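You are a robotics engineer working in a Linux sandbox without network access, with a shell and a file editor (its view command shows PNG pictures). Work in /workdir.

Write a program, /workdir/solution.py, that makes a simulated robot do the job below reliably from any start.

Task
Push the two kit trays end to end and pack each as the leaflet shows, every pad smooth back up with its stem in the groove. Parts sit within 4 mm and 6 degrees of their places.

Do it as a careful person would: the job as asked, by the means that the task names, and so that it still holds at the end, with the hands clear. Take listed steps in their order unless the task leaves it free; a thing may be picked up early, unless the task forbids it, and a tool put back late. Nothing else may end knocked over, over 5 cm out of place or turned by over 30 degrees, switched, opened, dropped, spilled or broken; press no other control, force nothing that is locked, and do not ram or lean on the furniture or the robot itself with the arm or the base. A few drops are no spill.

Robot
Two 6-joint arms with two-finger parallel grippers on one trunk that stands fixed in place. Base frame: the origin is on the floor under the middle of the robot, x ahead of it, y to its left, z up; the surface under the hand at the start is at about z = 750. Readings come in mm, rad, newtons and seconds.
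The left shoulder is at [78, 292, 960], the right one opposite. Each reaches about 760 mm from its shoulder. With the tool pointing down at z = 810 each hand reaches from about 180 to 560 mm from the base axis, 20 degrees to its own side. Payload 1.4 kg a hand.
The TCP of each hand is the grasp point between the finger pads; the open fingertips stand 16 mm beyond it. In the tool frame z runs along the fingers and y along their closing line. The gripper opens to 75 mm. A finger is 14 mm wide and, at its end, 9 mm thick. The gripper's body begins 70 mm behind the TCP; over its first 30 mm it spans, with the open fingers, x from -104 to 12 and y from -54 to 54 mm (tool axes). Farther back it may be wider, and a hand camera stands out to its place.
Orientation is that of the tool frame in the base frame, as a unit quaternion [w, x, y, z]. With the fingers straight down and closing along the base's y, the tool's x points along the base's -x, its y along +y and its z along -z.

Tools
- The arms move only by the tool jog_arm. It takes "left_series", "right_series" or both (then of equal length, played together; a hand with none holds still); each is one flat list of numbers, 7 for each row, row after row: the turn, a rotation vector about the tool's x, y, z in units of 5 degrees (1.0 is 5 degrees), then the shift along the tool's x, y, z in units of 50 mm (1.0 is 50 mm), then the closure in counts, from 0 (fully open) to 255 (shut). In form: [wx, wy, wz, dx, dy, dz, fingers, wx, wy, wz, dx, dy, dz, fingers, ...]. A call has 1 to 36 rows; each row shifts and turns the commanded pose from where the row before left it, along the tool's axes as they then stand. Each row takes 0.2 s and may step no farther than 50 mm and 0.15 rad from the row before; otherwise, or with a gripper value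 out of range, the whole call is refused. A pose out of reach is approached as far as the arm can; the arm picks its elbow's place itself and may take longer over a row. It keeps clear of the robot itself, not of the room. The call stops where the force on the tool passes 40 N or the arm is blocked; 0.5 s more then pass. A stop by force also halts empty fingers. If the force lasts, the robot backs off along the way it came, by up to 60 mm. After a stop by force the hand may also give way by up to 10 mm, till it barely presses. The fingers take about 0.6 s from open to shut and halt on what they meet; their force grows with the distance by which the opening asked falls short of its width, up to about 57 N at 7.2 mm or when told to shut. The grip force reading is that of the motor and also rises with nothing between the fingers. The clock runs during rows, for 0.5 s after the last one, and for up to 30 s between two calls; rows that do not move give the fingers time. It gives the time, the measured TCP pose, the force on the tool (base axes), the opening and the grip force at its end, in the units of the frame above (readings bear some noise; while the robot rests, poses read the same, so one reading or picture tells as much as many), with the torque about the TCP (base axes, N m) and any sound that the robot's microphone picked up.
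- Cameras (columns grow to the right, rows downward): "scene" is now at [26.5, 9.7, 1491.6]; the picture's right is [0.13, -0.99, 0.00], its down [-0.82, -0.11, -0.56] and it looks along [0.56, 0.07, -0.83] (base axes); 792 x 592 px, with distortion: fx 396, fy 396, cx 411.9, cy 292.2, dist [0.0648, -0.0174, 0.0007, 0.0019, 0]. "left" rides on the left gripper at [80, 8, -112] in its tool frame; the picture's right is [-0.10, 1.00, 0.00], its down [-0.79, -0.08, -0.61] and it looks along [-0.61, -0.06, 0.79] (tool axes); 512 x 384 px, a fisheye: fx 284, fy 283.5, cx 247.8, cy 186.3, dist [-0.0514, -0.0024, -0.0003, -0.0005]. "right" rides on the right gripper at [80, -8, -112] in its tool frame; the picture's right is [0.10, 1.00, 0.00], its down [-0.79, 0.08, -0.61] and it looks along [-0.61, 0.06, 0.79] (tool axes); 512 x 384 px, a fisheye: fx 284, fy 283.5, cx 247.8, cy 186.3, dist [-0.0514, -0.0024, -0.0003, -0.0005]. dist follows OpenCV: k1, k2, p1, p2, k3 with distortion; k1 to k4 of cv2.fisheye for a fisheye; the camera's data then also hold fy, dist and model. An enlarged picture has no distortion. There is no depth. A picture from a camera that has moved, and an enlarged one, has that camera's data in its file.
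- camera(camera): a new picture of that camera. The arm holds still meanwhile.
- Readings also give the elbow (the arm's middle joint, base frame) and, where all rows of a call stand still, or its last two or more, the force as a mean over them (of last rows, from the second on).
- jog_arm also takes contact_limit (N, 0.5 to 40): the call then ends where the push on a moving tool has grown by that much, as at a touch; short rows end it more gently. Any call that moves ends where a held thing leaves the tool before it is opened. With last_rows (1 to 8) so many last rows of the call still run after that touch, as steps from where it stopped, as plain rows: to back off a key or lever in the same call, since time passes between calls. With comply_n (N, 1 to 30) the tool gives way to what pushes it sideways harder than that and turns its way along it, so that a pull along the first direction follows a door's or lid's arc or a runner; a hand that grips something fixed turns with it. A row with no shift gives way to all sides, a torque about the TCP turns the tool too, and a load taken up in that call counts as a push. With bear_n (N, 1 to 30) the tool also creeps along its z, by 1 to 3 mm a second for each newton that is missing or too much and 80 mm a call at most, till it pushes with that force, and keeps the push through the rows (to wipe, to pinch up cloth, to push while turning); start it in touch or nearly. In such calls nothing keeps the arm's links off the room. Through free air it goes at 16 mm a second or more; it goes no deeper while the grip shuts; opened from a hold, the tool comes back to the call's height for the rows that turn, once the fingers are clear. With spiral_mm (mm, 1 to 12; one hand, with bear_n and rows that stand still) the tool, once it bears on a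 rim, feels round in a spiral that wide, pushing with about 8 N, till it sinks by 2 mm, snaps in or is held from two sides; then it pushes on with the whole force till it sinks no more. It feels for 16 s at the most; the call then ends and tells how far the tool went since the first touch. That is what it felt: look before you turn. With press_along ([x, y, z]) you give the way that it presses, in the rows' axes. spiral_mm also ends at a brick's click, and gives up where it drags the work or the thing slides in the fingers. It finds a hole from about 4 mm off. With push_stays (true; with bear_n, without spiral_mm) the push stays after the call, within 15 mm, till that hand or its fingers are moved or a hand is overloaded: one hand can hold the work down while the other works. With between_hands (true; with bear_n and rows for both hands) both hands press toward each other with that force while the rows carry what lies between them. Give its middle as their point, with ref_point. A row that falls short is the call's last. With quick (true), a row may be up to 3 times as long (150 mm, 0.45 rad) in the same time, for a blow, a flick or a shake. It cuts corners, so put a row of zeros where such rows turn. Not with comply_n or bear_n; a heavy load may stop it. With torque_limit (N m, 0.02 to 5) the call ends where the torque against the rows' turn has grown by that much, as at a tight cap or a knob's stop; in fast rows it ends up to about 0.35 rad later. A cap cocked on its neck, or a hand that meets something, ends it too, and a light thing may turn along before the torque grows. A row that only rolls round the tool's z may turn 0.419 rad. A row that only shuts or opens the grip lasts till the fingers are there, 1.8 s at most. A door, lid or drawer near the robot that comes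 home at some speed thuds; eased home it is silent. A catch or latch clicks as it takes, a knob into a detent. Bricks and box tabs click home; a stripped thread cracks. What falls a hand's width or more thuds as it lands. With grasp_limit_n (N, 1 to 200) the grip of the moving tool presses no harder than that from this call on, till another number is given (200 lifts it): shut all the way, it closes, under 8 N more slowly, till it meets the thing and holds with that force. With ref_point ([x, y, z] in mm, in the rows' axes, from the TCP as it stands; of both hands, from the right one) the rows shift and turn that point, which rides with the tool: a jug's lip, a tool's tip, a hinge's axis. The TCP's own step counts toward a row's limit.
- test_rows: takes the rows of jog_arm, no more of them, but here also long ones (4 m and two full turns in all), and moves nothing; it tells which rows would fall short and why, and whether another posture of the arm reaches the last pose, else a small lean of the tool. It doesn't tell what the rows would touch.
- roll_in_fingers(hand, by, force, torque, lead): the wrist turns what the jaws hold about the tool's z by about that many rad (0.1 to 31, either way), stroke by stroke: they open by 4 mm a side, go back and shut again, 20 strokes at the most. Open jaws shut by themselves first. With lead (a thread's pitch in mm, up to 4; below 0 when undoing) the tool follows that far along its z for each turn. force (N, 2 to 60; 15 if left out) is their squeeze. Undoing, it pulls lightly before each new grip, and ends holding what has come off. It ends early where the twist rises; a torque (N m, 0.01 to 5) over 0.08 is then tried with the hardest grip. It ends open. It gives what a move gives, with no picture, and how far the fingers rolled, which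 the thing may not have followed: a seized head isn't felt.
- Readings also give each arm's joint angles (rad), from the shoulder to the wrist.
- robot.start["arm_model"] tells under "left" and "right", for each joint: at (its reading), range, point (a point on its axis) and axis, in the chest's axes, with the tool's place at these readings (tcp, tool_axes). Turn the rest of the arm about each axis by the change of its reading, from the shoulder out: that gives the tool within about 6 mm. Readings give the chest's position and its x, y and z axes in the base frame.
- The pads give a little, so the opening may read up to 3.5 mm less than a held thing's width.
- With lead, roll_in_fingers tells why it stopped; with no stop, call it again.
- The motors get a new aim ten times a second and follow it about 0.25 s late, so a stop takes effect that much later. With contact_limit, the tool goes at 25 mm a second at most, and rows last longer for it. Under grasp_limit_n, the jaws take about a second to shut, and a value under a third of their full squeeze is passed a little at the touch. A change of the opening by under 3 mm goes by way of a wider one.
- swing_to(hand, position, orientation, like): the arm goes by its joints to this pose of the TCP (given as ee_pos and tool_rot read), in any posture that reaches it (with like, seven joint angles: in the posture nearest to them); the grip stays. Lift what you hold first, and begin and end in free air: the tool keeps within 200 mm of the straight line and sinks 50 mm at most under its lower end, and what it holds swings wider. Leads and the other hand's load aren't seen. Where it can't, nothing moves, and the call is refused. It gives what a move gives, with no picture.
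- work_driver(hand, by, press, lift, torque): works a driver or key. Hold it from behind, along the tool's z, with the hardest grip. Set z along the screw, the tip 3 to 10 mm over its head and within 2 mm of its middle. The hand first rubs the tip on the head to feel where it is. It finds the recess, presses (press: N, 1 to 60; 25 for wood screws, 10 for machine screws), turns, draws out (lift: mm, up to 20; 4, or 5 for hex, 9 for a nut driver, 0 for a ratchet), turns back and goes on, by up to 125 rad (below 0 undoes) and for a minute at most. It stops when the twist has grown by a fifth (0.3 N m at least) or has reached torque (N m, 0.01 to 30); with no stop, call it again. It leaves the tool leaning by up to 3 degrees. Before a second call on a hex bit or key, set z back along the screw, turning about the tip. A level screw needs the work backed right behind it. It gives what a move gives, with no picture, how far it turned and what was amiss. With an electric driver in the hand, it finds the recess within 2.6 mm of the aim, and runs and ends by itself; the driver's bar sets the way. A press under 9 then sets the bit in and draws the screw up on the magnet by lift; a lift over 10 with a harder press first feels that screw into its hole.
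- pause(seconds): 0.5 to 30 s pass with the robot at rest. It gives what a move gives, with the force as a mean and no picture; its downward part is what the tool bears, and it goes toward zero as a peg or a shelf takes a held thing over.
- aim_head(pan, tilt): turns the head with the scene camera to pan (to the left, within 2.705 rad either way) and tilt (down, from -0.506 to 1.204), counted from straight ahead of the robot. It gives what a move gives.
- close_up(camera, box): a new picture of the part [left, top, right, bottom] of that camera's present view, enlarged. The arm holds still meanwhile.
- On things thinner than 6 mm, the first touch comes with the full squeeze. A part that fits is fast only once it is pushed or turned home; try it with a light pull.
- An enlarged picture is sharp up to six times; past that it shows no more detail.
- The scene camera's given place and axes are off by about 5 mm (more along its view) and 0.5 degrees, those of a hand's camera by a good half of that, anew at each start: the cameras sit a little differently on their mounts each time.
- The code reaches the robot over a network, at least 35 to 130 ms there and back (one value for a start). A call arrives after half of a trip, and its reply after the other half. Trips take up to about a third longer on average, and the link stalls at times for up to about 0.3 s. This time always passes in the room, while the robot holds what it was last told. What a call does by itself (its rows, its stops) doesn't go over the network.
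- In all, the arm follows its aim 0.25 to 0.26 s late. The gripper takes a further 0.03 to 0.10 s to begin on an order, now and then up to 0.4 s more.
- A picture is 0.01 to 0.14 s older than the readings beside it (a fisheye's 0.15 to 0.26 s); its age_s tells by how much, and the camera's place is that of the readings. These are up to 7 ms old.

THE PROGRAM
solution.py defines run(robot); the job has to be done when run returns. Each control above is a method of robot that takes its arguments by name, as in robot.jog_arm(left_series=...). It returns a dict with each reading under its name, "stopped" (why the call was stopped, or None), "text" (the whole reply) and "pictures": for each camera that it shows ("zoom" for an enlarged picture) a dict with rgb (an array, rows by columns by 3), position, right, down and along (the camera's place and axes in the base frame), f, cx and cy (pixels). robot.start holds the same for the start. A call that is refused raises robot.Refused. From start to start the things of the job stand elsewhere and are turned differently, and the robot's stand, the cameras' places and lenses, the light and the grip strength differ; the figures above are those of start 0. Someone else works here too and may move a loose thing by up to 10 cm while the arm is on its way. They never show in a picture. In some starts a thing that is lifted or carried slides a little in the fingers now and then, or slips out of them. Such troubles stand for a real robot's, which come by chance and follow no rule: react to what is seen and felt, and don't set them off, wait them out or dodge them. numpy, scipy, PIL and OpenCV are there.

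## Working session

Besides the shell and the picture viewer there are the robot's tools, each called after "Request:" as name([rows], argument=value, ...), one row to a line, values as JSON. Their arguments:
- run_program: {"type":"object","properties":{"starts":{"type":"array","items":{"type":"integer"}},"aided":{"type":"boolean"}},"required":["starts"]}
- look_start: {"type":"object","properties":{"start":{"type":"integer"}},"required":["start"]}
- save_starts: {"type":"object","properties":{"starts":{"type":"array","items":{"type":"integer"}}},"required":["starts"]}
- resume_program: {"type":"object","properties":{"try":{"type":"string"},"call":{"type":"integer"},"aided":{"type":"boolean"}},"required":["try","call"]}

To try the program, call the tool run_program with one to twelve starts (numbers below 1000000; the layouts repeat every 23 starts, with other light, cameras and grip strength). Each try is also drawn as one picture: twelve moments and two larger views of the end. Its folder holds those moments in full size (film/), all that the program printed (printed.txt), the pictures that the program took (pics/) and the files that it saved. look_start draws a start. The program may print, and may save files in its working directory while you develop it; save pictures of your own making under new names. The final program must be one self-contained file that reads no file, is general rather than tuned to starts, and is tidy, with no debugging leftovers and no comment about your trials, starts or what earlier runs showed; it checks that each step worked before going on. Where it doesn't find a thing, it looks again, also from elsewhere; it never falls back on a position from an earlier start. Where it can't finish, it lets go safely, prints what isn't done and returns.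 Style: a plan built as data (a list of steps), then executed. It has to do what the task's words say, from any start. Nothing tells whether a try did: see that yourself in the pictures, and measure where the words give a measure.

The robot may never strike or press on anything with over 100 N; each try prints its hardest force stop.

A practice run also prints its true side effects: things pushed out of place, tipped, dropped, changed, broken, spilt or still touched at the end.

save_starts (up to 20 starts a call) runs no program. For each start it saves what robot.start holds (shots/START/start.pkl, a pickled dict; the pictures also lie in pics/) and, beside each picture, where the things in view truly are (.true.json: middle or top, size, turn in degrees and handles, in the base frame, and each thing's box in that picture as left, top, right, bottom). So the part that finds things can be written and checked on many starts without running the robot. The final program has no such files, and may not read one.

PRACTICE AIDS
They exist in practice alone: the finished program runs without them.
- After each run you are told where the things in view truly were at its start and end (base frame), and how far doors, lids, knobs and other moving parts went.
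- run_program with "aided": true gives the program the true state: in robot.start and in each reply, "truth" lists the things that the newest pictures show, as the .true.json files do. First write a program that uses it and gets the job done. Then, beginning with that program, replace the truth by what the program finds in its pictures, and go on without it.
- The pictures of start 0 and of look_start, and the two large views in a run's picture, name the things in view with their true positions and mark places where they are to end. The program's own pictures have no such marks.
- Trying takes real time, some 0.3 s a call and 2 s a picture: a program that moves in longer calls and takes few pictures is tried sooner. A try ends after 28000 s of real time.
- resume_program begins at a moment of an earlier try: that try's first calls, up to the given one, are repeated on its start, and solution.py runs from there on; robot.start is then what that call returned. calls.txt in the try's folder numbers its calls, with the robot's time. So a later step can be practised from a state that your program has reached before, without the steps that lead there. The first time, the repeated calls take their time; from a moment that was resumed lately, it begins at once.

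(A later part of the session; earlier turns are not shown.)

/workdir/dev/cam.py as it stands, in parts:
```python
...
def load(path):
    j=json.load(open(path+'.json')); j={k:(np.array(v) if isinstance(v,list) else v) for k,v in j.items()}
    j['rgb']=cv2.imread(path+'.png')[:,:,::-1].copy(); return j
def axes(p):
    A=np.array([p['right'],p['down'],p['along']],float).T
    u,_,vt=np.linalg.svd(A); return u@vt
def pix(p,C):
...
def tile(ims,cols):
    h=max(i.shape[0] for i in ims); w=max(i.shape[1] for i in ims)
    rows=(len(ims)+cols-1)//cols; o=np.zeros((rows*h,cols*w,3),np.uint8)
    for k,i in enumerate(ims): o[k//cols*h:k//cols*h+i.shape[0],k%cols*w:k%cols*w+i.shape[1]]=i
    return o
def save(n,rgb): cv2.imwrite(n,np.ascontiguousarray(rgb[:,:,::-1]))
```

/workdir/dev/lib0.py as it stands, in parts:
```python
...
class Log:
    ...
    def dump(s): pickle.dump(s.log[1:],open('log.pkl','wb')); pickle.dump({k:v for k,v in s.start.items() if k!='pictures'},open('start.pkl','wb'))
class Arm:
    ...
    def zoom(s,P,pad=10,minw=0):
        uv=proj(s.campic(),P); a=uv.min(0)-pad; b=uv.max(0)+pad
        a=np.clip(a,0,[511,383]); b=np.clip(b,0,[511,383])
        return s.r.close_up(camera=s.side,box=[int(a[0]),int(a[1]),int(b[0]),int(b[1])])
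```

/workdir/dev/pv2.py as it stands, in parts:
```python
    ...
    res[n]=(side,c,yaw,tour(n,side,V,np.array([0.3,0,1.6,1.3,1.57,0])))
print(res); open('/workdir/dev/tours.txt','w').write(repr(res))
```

View /workdir/v/a.png

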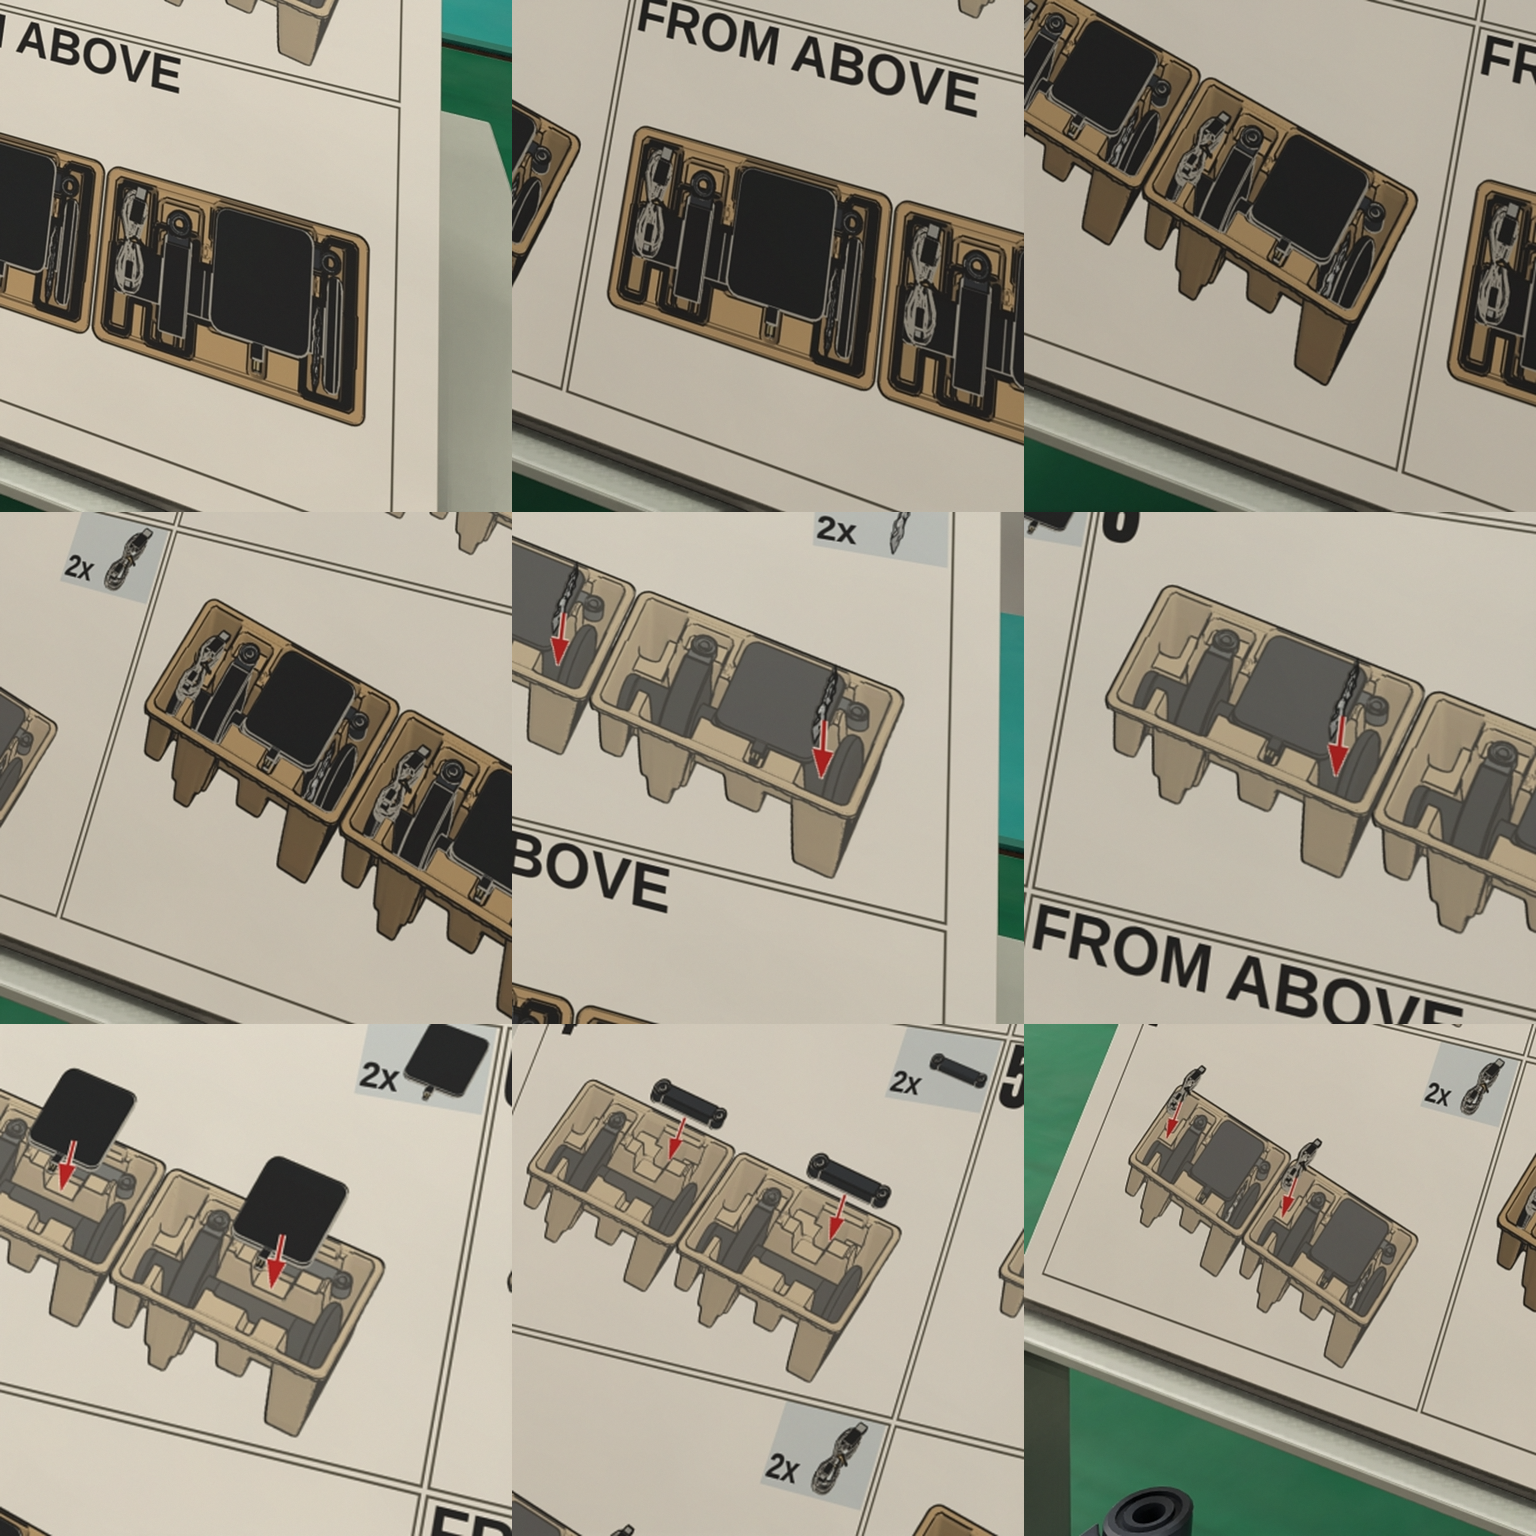

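```bash
cd /workdir; cat > dev/leaf.py <<'EOF'
import sys; sys.path.insert(0,'/workdir/dev')
from cam import *
from scipy.ndimage import map_coordinates
def refine(im,C):
    g=im.astype(float).mean(2); lines=[]
    for i in range(4):
        a,b=np.array(C[i],float),np.array(C[(i+1)%4],float); t=(b-a)/np.linalg.norm(b-a); n=np.array([t[1],-t[0]]); pts=[]
        for s in np.linspace(.15,.85,40):
            o=np.arange(-5,5.01,.25); P=a+(b-a)*s+o[:,None]*n; v=map_coordinates(g,[P[:,1],P[:,0]],order=3)
            pts.append(P[np.argmin(v[8:-8])+8])
        l=cv2.fitLine(np.array(pts,'f4'),cv2.DIST_HUBER,0,.01,.01).ravel(); lines.append(np.cross([l[2],l[3],1],[l[2]+l[0],l[3]+l[1],1]))
    return np.array([(lambda h:h[:2]/h[2])(np.cross(lines[i-1],lines[i])) for i in range(4)])
S=5; out=[]
for f,C in (('071',[(107,165),(370,234),(364,428),(91,336)]),('072',[(124,124),(382,196),(362,393),(94,304)])):
    im=load(f'/workdir/runs/007_start15/pics/{f}_zoom')['rgb'][::-1,::-1].copy()
    C=refine(im,C); C=refine(im,C); print(C)
    D=np.array([(125-117.5,80-73.5),(125+117.5,80-73.5),(125+117.5,80+73.5),(125-117.5,80+73.5)])*S
    o=cv2.warpPerspective(im,cv2.getPerspectiveTransform(C.astype('f4'),D.astype('f4')),(250*S,160*S),flags=cv2.INTER_CUBIC); out.append(o)
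o=(255*((out[0]/255.+out[1]/255.)/2)**0.6).astype(np.uint8); save('/workdir/v/above_raw.png',o)
for Y in range(-120,121,10):
    for X in range(-80,81,10): cv2.circle(o,((125-Y)*S,(80-X)*S),2,(0,255,255) if X%50 or Y%50 else (255,0,0),-1)
    cv2.putText(o,str(Y),((125-Y)*S-14,14),0,.45,(0,0,255),1)
for X in range(-70,71,10): cv2.putText(o,str(X),(0,(80-X)*S+4),0,.45,(0,0,255),1)
save('/workdir/v/above.png',o)
EOF
python3 dev/leaf.py
```

```text
[[108.55182308 163.8913128 ]
 [368.4434115  237.78383698]
 [363.37012847 428.57655675]
 [ 91.08088081 336.82115259]]
[[123.94687019 123.3670667 ]
 [385.12701806 197.71589576]
 [362.78276758 393.90902065]
 [ 93.84424111 303.11795899]]
```

View /workdir/v/above.png

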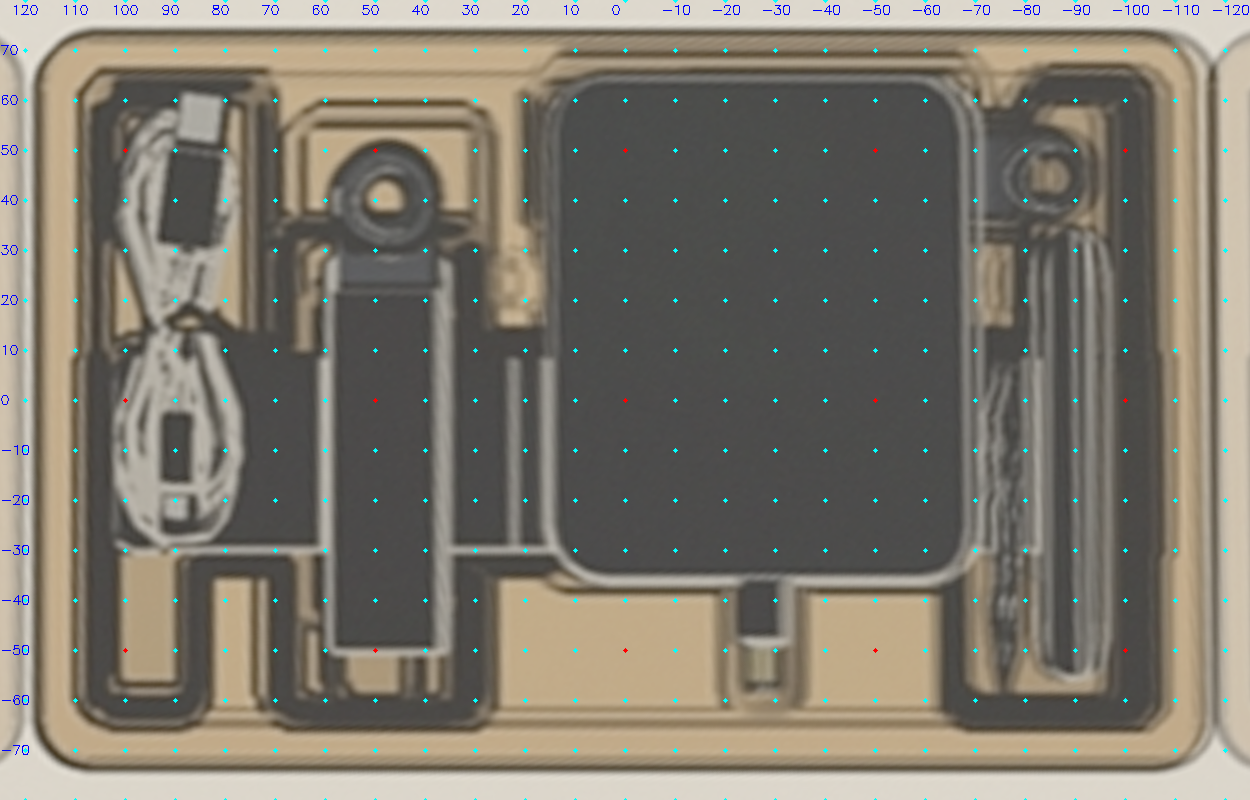

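```bash
cd /workdir; ls runs/005_start14/pics | grep zoom.png | tr '\n' ' '; python3 -c "
import sys,glob; sys.path.insert(0,'dev')
from cam import *
F=sorted(glob.glob('runs/005_start15/pics/*zoom.png')); G=sorted(glob.glob('runs/005_start14/pics/*zoom.png'))
ims=[load(f[:-4])['rgb'][::-1,::-1] for f in [F[8],F[11],F[14],G[5],G[6],G[12]]]
save('v/a.png',tile(ims,3))
"
```

```text
008_zoom.png 013_zoom.png 016_zoom.png 020_zoom.png 023_zoom.png 027_zoom.png 030_zoom.png 034_zoom.png 037_zoom.png 041_zoom.png 044_zoom.png 048_zoom.png 052_zoom.png 055_zoom.png 059_zoom.png 
```

View /workdir/v/a.png

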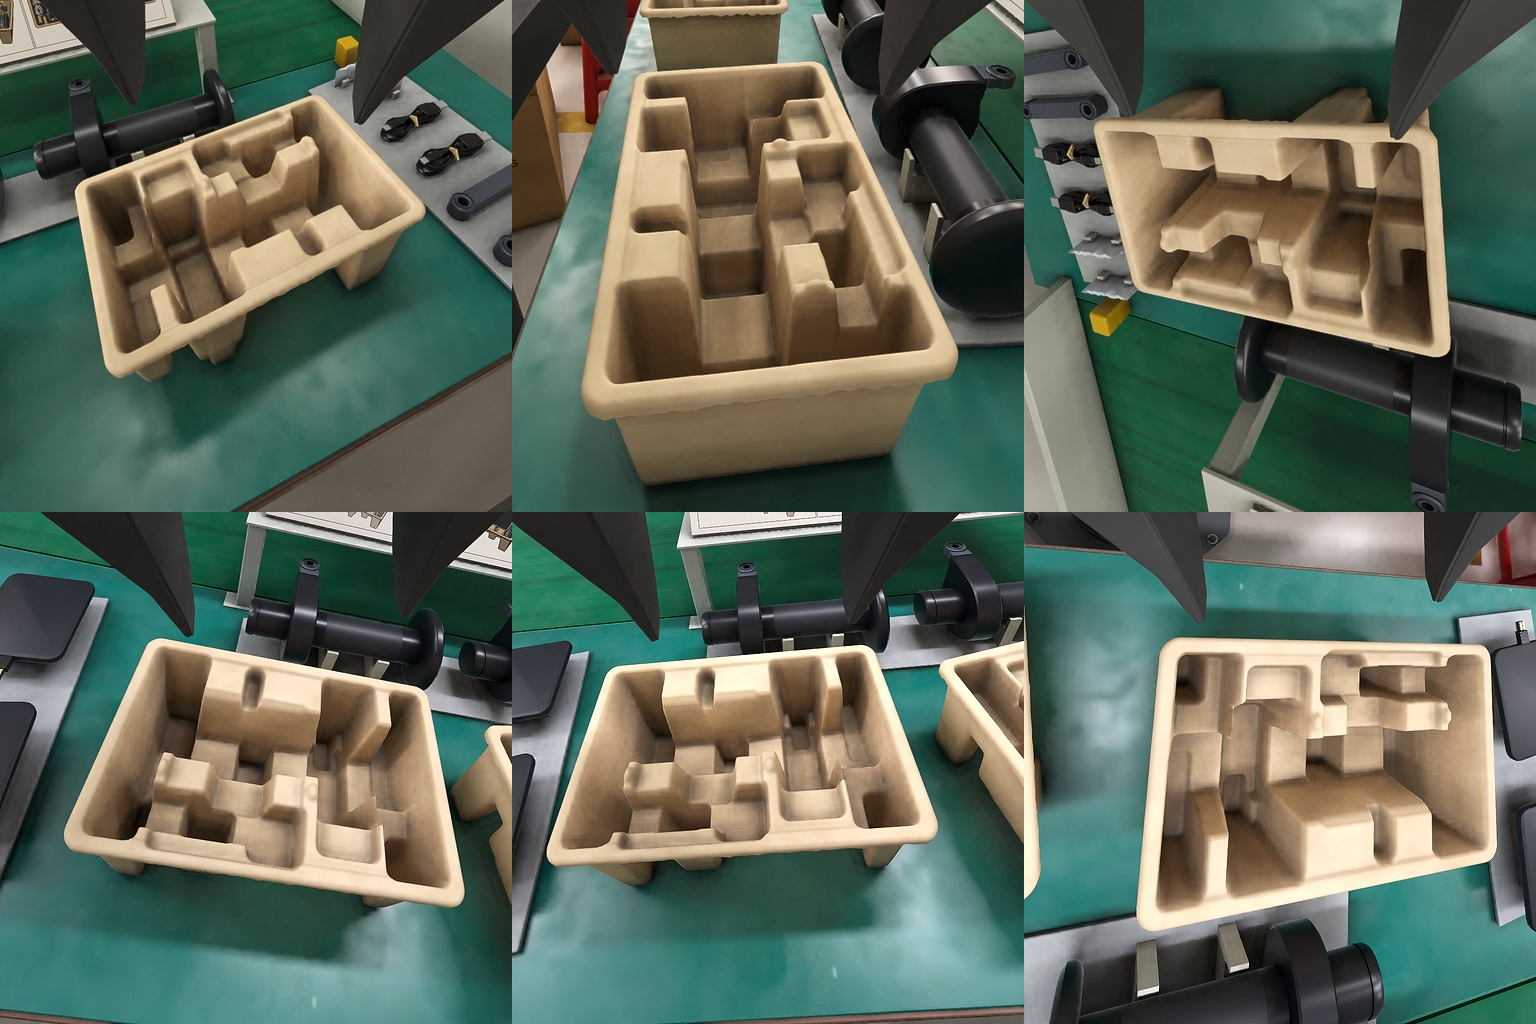

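```bash
cd /workdir; cat > dev/fit0.py <<'EOF'
import sys,glob; sys.path.insert(0,'/workdir/dev')
from cam import *
from scipy.spatial.transform import Rotation as Rot
from scipy.ndimage import map_coordinates
np.set_printoptions(precision=2,suppress=True,linewidth=200)
def Rz(a): return Rot.from_euler('z',a,degrees=True).as_matrix()
def rrect(hx,hy,r,z,c=(0,0),n=6):
    P=[]
    for k,(sx,sy) in enumerate(((1,1),(-1,1),(-1,-1),(1,-1))):
        for a in np.linspace(0,np.pi/2,n)+k*np.pi/2: P.append([c[0]+sx*(hx-r)+r*np.cos(a),c[1]+sy*(hy-r)+r*np.sin(a),z])
    return np.array(P)
def rim(prm=(73.5,117.5,11,96,101.5,3.5)):
    hx,hy,r,z0,z1,e=prm
    return np.vstack([rrect(hx,hy,r,z0)]+[rrect(hx-e*(1-np.cos(a)),hy-e*(1-np.cos(a)),r-e*(1-np.cos(a)),z1-e+e*np.sin(a)) for a in np.radians([0,30,60,90])])
def outline(V,R,t,step=3):
    """silhouette samples of the hull of V (object frame), camera-from-object R,t"""
    C=V@R.T+t; xy=C[:,:2]/C[:,2:]
    h=cv2.convexHull((xy*1000).astype('f4'),returnPoints=False,clockwise=False)[:,0]
    A=V[h];B=np.roll(A,-1,0); L=np.linalg.norm(B-A,axis=1); s=np.r_[0,np.cumsum(L)]
    u=np.arange(step/2,s[-1],step); i=np.searchsorted(s,u)-1; T=(B-A)[i]/L[i,None]
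    return A[i]+T*(u-s[i])[:,None],T
def P2(p,C): return pix(p,C)
def normals(p,P,T,R,t):
    a=pix(p,P@R.T+t); d=pix(p,(P+T*.1)@R.T+t)-a; d/=np.linalg.norm(d,axis=1)[:,None]+1e-9
    return a,np.c_[d[:,1],-d[:,0]]
def chan(p): return cv2.GaussianBlur(np.log(p['rgb'][...,0].astype('f4')+25),(0,0),.7)
def search(I,a,n,rad):
    o=np.arange(-rad-1,rad+1.01,.5); X=a[:,None]+o[None,:,None]*n[:,None]
    v=cv2.remap(I,X[...,0].astype('f4'),X[...,1].astype('f4'),cv2.INTER_LINEAR,borderMode=cv2.BORDER_REPLICATE)
    g=v[:,:-4]-v[:,4:]; o=o[2:-2]; k=np.argmax(g*np.exp(-.5*(o/rad)**2),1); k=np.clip(k,1,len(o)-2); r=np.arange(len(a))
    y0,y1,y2=g[r,k-1],g[r,k],g[r,k+1]; d=np.clip(.5*(y0-y2)/np.minimum(y0-2*y1+y2,-1e-6),-1,1)
    return o[k]+.5*d,y1
def coarse(p,I,V,R,t,rad=60):
    G=cv2.GaussianBlur(I,(0,0),2.5); gx=cv2.Sobel(G,-1,1,0)/8; gy=cv2.Sobel(G,-1,0,1)/8; m=np.hypot(gx,gy)+.03; gx/=m; gy/=m
    P,T=outline(V,R,t,6); best=(-1e9,)
    c=R@[0,0,100]+t; z=c/np.linalg.norm(c); x=np.cross([0,1,0],z); y=np.cross(z,x)
    for roll in (-6,-3,0,3,6):
      for dz in (-15,0,15):
        for ax in np.arange(-8,8.1,.7):
          Q=Rot.from_rotvec(np.radians(roll*z+ax*x+np.arange(-8,8.1,.7)[:,None]*y)).as_matrix()
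          for q in Q:
            a,n=normals(p,P,T,q@R,q@(t+dz*z)); u=np.clip(a.round().astype(int),0,[I.shape[1]-1,I.shape[0]-1])
            s=-(gx[u[:,1],u[:,0]]*n[:,0]+gy[u[:,1],u[:,0]]*n[:,1]).mean()
            if s>best[0]: best=(s,q@R,q@(t+dz*z))
    return best
def refine(p,I,V,R,t,rads=(12,8,6,4,3,2,2)):
    for rad in rads:
        P,T=outline(V,R,t); a,n=normals(p,P,T,R,t); d,g=search(I,a,n,rad); tg=a+n*d[:,None]
        for it in range(4):
            C=P@R.T+t; a=pix(p,C); e=((tg-a)*n).sum(1)
            G=np.stack([((pix(p,C+np.eye(3)[k]*.01)-a)*n).sum(1)/.01 for k in range(3)],1); J=np.c_[np.cross(C,G),G]
            w=np.clip(g/.4,0,1)/(1+(e/(rad/4))**2); x=np.linalg.solve(J.T@(J*w[:,None])+1e-4*np.eye(6),J.T@(w*e))
            q=Rot.from_rotvec(x[:3]).as_matrix(); R=q@R; t=q@t+x[3:]
    return R,t,e,w,a
if __name__=='__main__':
    out=[];ims=[]
    for run,c,yaw in (('005_start15',[360,-159,750],4),('005_start14',[401,154,750],180)):
        for f in sorted(glob.glob(f'/workdir/runs/{run}/pics/*zoom.png'))[:15]:
            p=load(f[:-4]); A=axes(p); R0=A.T@Rz(yaw); t0=A.T@(c-p['position']); I=chan(p); V=rim()
            s,R,t=coarse(p,I,V,R0,t0) if p['f']<1000 else (1,R0,t0); R,t,e,w,a=refine(p,I,V,R,t,(20,12,8,6,4,3,2,2) if p['f']>1000 else (12,8,6,4,3,2,2))
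            At=Rz(yaw)@R.T; pos=c-At@t
            print(f[-30:],round(p['f']),round(s,2),'rms',np.sqrt((w*e*e).sum()/w.sum()).round(2),w.mean().round(2),'dpos',pos-p['position'],'drot',np.degrees(Rot.from_matrix(At@A.T).as_rotvec()))
            out.append(dict(f=f,R=R,t=t)); im=p['rgb'].copy()
            for u in a: cv2.circle(im,(int(u[0]),int(u[1])),1,(255,0,0),-1)
            ims.append(cv2.resize(im,(256,256),interpolation=cv2.INTER_AREA))
    pickle.dump(out,open('/workdir/dev/views0.pkl','wb')); save('/workdir/v/a.png',tile(ims,6))
EOF
time python3 dev/fit0.py
```

```text
/005_start15/pics/008_zoom.png 2028 1 rms 0.26 0.7 dpos [ 0.36 -1.06  0.8 ] drot [0.12 0.59 0.92]
/005_start15/pics/013_zoom.png 416 0.67 rms 0.22 0.79 dpos [-3.27  6.38 -6.43] drot [ 0.06 -0.16 -1.86]
/005_start15/pics/016_zoom.png 394 0.69 rms 0.23 0.78 dpos [-3.27  6.74 -3.44] drot [-0.39  0.7  -1.57]
/005_start15/pics/020_zoom.png 389 0.73 rms 0.24 0.77 dpos [-2.26  5.64 -4.3 ] drot [ 0.73  0.59 -1.94]
/005_start15/pics/023_zoom.png 402 0.76 rms 0.25 0.77 dpos [ 0.99  5.55 -5.69] drot [ 1.1  -0.23 -1.85]
/005_start15/pics/027_zoom.png 344 0.75 rms 0.27 0.72 dpos [ 1.94  4.21 -5.39] drot [ 1.52 -0.54 -1.46]
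/005_start15/pics/030_zoom.png 356 0.78 rms 0.29 0.7 dpos [ 3.05  4.15 -6.53] drot [ 1.41 -1.18 -1.54]
/005_start15/pics/034_zoom.png 357 0.69 rms 0.27 0.61 dpos [ 5.54  4.25 -9.36] drot [ 1.19 -2.15 -1.72]
/005_start15/pics/037_zoom.png 416 0.71 rms 0.25 0.68 dpos [ 1.    6.58 -7.04] drot [ 0.13 -0.66 -1.94]
/005_start15/pics/041_zoom.png 361 0.76 rms 0.26 0.7 dpos [ 0.24  4.7  -8.07] drot [ 1.02 -0.88 -1.85]
/005_start15/pics/045_zoom.png 490 0.66 rms 0.26 0.64 dpos [-5.01  1.88 -7.16] drot [ 0.86  0.65 -1.58]
/005_start15/pics/048_zoom.png 505 0.55 rms 0.22 0.65 dpos [-8.18  1.21 -4.6 ] drot [-0.61  0.67 -1.59]
/005_start15/pics/052_zoom.png 442 0.74 rms 0.15 0.89 dpos [-5.18 -9.47 -6.03] drot [ 1.06 -0.97 -2.07]
/005_start15/pics/055_zoom.png 410 0.64 rms 0.19 0.81 dpos [-2.48 -8.5  -2.35] drot [ 1.28 -1.64 -1.77]
/005_start15/pics/059_zoom.png 490 0.73 rms 0.28 0.66 dpos [-1.75 -9.17 -2.45] drot [ 2.33 -1.51 -1.04]
/005_start14/pics/008_zoom.png 2097 1 rms 0.28 0.37 dpos [ 4.04 44.59 15.53] drot [-3.92  1.01 -0.12]
/005_start14/pics/013_zoom.png 406 0.81 rms 0.22 0.79 dpos [-1.75  2.41 -3.69] drot [-0.07 -4.15 -2.76]
/005_start14/pics/016_zoom.png 391 0.73 rms 0.23 0.77 dpos [-0.24  3.41 -2.95] drot [ 0.95 -5.1  -2.67]
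/005_start14/pics/020_zoom.png 385 0.68 rms 0.34 0.53 dpos [ -5.64  -4.07 -11.89] drot [ 1.8  -6.49 -2.  ]
/005_start14/pics/023_zoom.png 448 0.78 rms 0.22 0.81 dpos [ -5.85   7.11 -10.  ] drot [ 0.25 -5.31 -2.65]
/005_start14/pics/027_zoom.png 404 0.78 rms 0.24 0.79 dpos [-7.9   5.52 -8.36] drot [-0.84 -4.41 -2.95]
/005_start14/pics/030_zoom.png 370 0.74 rms 0.24 0.77 dpos [-6.68  1.87 -5.83] drot [-1.63 -2.8  -2.89]
/005_start14/pics/034_zoom.png 402 0.71 rms 0.2 0.82 dpos [-6.46  0.9  -3.75] drot [-1.02 -3.03 -2.89]
/005_start14/pics/037_zoom.png 389 0.73 rms 0.24 0.78 dpos [-8.84 -2.13 -0.79] drot [-0.99 -1.68 -2.53]
/005_start14/pics/041_zoom.png 373 0.8 rms 0.24 0.79 dpos [-9.96 -3.82 -0.32] drot [-1.34 -0.8  -2.23]
/005_start14/pics/044_zoom.png 360 0.65 rms 0.23 0.78 dpos [-7.63  0.8  -1.31] drot [-0.34 -3.24 -2.89]
/005_start14/pics/048_zoom.png 553 0.64 rms 0.17 0.73 dpos [ 2.39 -1.87  4.46] drot [ 0.59 -5.64 -2.69]
/005_start14/pics/052_zoom.png 444 0.57 rms 0.16 0.86 dpos [-13.98 -10.06  -4.55] drot [-2.13 -0.35 -2.  ]
/005_start14/pics/055_zoom.png 482 0.54 rms 0.24 0.78 dpos [-14.67  -9.66  -4.54] drot [-1.3  -0.17 -1.89]
/005_start14/pics/059_zoom.png 416 0.68 rms 0.35 0.63 dpos [-14.38  -8.76  -6.39] drot [-0.51  0.07 -1.37]
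real	0m42.403s
user	0m42.269s
sys	0m0.196s
```

```bash
cd /workdir; cat > dev/fit1.py <<'EOF'
from fit0 import *
from scipy.optimize import minimize
W=pickle.load(open('/workdir/dev/views0.pkl','rb'))
W=[w for i,w in enumerate(W) if i not in (0,15)]
for w in W: w['p']=load(w['f'][:-4]); w['I']=chan(w['p'])
def cost(x,keep=False):
    V=rim((x[0],117.5,x[1],x[2],102,x[3])); c=[]
    for w in W:
        R,t,e,ww,a=refine(w['p'],w['I'],V,w['R'],w['t'],(4,2) if not keep else (8,6,4,3,2,2)); c.append(np.mean(np.minimum(e*e,.5)))
        if keep: w['R'],w['t']=R,t
    return np.mean(c)
x=np.array([73.5,11,96,3.5]); st=np.array([.3,1,1,.7]); c=cost(x)
for it in range(6):
    for k in range(4):
        for s in (1,-1):
            while True:
                y=x.copy(); y[k]+=s*st[k]; d=cost(y)
                if d<c: x,c=y,d
                else: break
    c=cost(x,True); c=cost(x); print(x,c,flush=True); st*=.7
pickle.dump([dict(f=w['f'],R=w['R'],t=w['t']) for w in W],open('/workdir/dev/views1.pkl','wb'))
EOF
cd dev; time python3 fit1.py
```

```text
[73.5 11.  96.   3.5] 0.10757460033089453
[73.5  11.   96.    3.01] 0.1077567158296866
[73.5  10.51 96.    3.01] 0.10742618201747585
[73.5  10.51 96.    3.01] 0.10769460910098282
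[73.5  10.51 96.    2.51] 0.1074465340577601
[73.5  10.51 96.17  2.51] 0.10754703088703124
real	0m16.966s
user	0m16.727s
sys	0m0.256s
```

```bash
cd /workdir; cat > dev/mvs.py <<'EOF'
from fit0 import *
W=pickle.load(open('/workdir/dev/views1.pkl','rb'))
for w in W:
    w['p']=p=load(w['f'][:-4]); w['I']=cv2.GaussianBlur(np.log(p['rgb'].astype('f4').mean(2)+10),(0,0),.6); w['c']=-w['R'].T@w['t']
    w['K']=np.array([[p['f'],0,p['cx']],[0,p['f'],p['cy']],[0,0,1]]); d=w['c']-[0,0,70]; w['d']=d/np.linalg.norm(d)
def bx(a): return cv2.GaussianBlur(a,(0,0),2.2)
for w in W:
    nb=sorted([v for v in W if v is not w and v['f'][:28]==w['f'][:28] and v['d']@w['d']<np.cos(np.radians(6))],key=lambda v:-v['d']@w['d'])[:6]
    I=w['I']; mu=bx(I); va=bx(I*I)-mu*mu
    dist=(w['R']@[0,0,60]+w['t'])[2]; ds=1/np.linspace(1/(dist-120),1/(dist+130),200); best=np.full(I.shape,-1,'f4'); D=np.zeros(I.shape,'f4')
    n=w['R']@w['d']
    for dd in ds:
        S=[]
        for v in nb:
            R=v['R']@w['R'].T; t=v['t']-R@w['t']; H=v['K']@(R+np.outer(t,[0,0,1])/dd)@np.linalg.inv(w['K'])
            J=cv2.warpPerspective(v['I'],H,I.shape[::-1],flags=cv2.INTER_LINEAR|cv2.WARP_INVERSE_MAP); m=bx(J)
            S.append((bx(I*J)-mu*m)/np.sqrt((np.maximum(va,0)+2e-5)*(np.maximum(bx(J*J)-m*m,0)+2e-5)))
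        s=np.sort(np.array(S),0)[-4:].mean(0); k=s>best; best[k]=s[k]; D[k]=dd
    w['D']=D; w['s']=best; print(w['f'],flush=True)
pickle.dump([{k:w[k] for k in ('f','R','t','K','D','s','c')} for w in W],open('/workdir/dev/mvs.pkl','wb'))
EOF
cd dev; time python3 mvs.py | tail -1
cat > fuse.py <<'EOF'
from fit0 import *
W=pickle.load(open('/workdir/dev/mvs.pkl','rb')); out=[]
u,v=np.meshgrid(np.arange(512),np.arange(512))
for w in W:
    k=w['s']>.6; C=(np.c_[u[k],v[k],np.ones(k.sum())]@np.linalg.inv(w['K']).T)*w['D'][k][:,None]; P=(C-w['t'])@w['R']
    P=P[(np.abs(P[:,0])<90)&(np.abs(P[:,1])<130)&(P[:,2]>-10)&(P[:,2]<115)]; n=np.zeros(len(P))
    for x in W:
        if x is w: continue
        C=P@x['R'].T+x['t']; a=np.clip((C@x['K'].T/C[:,2:])[:,:2].round().astype(int),0,511)
        n+=(np.abs(x['D'][a[:,1],a[:,0]]-C[:,2])<1.3)&(x['s'][a[:,1],a[:,0]]>.5)
    out.append(P[n>=2])
P=np.vstack(out); print(len(P)); np.save('/workdir/dev/cloud.npy',P.astype('f4'))
EOF
python3 fuse.py
cat > slices.py <<'EOF'
from fit0 import *
P=np.load('/workdir/dev/cloud.npy')
def sl(ax,a,b,S=3):
    Q=P[(P[:,ax]>=a)&(P[:,ax]<b)]; h=Q[:,0] if ax==1 else -Q[:,1]; L=80 if ax==1 else 125
    H=np.histogram2d(110-Q[:,2],h+L,bins=(115*S,2*L*S),range=((0,115),(0,2*L)))[0]; H=cv2.GaussianBlur(H,(0,0),.7)
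    im=np.repeat((255-255*np.clip(H/np.percentile(H[H>0.05],80),0,1)).astype('u1')[...,None],3,2); g=im.copy()
    for x in range(-120,121,10):
        cv2.line(g,((x+L)*S,0),((x+L)*S,999),(255,150,150) if x%50==0 else (170,210,255),1)
    for z in range(0,111,10): cv2.line(g,(0,(110-z)*S),(1999,(110-z)*S),(255,150,150) if z%50==0 else (170,210,255),1)
    im=np.minimum(im,g)
    for x in range(-120,121,20): cv2.putText(im,str(x if ax==1 else -x),((x+L)*S-10,115*S-3),0,.35,(0,0,200),1)
    for z in range(0,111,20): cv2.putText(im,str(z),(0,(110-z)*S+3),0,.35,(0,0,200),1)
    cv2.putText(im,f'{"XY"[ax]} {a}..{b}',(30,14),0,.5,(200,0,0),1); return im
if __name__=='__main__':
    save('/workdir/v/a.png',tile([sl(1,a,b) for a,b in ((90,99),(76,82),(42,54),(19,25),(2,10),(-20,-12),(-31,-25),(-55,-45),(-66,-60),(-76,-72),(-84,-78),(-95,-86))],3))
    save('/workdir/v/b.png',tile([sl(0,a,b) for a,b in ((-56,-46),(-42,-36),(-16,-5),(17,28),(39,50),(58,64))],2))
EOF
python3 slices.py
```

```text
Still running in the background as job /tmp/bash_jobs.1000/0a719da41ae6 (pid 1422).
```

View /workdir/v/a.png

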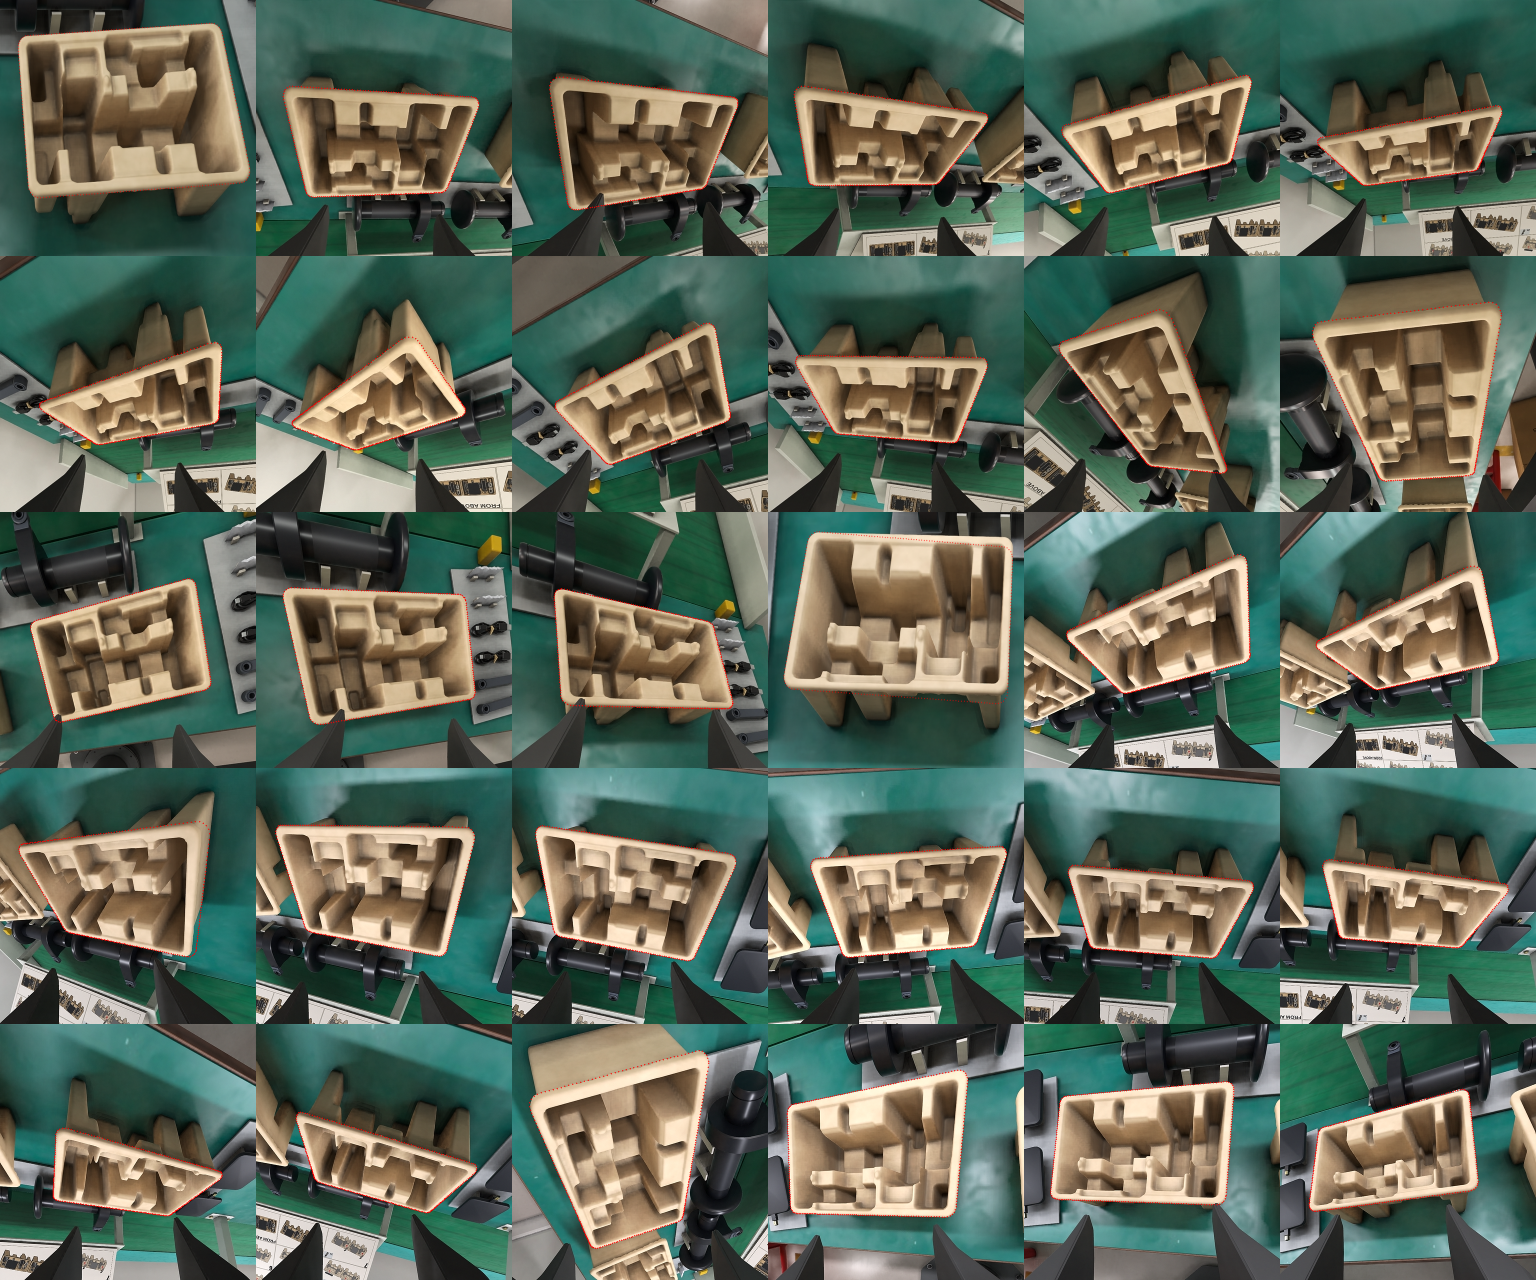

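View /workdir/v/b.png

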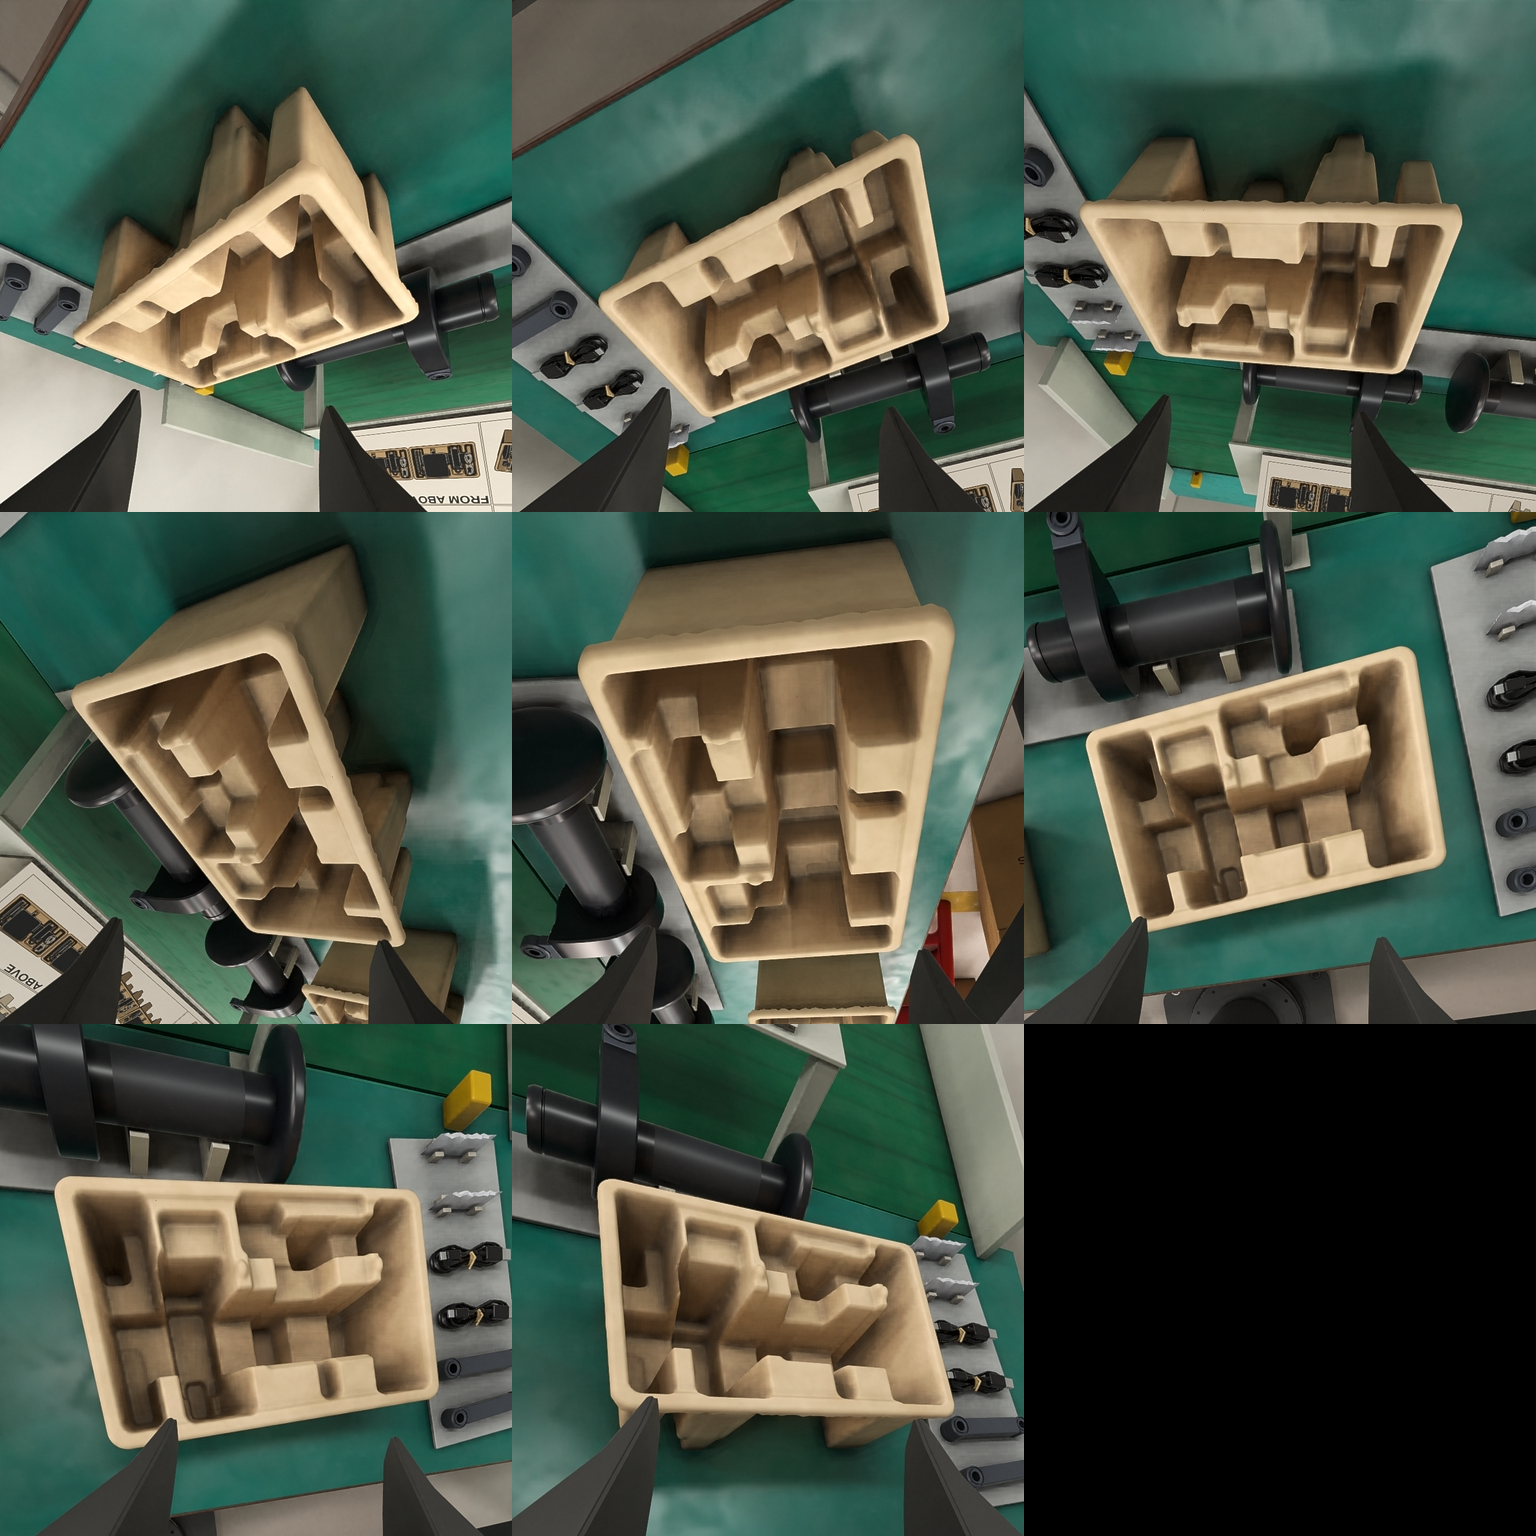

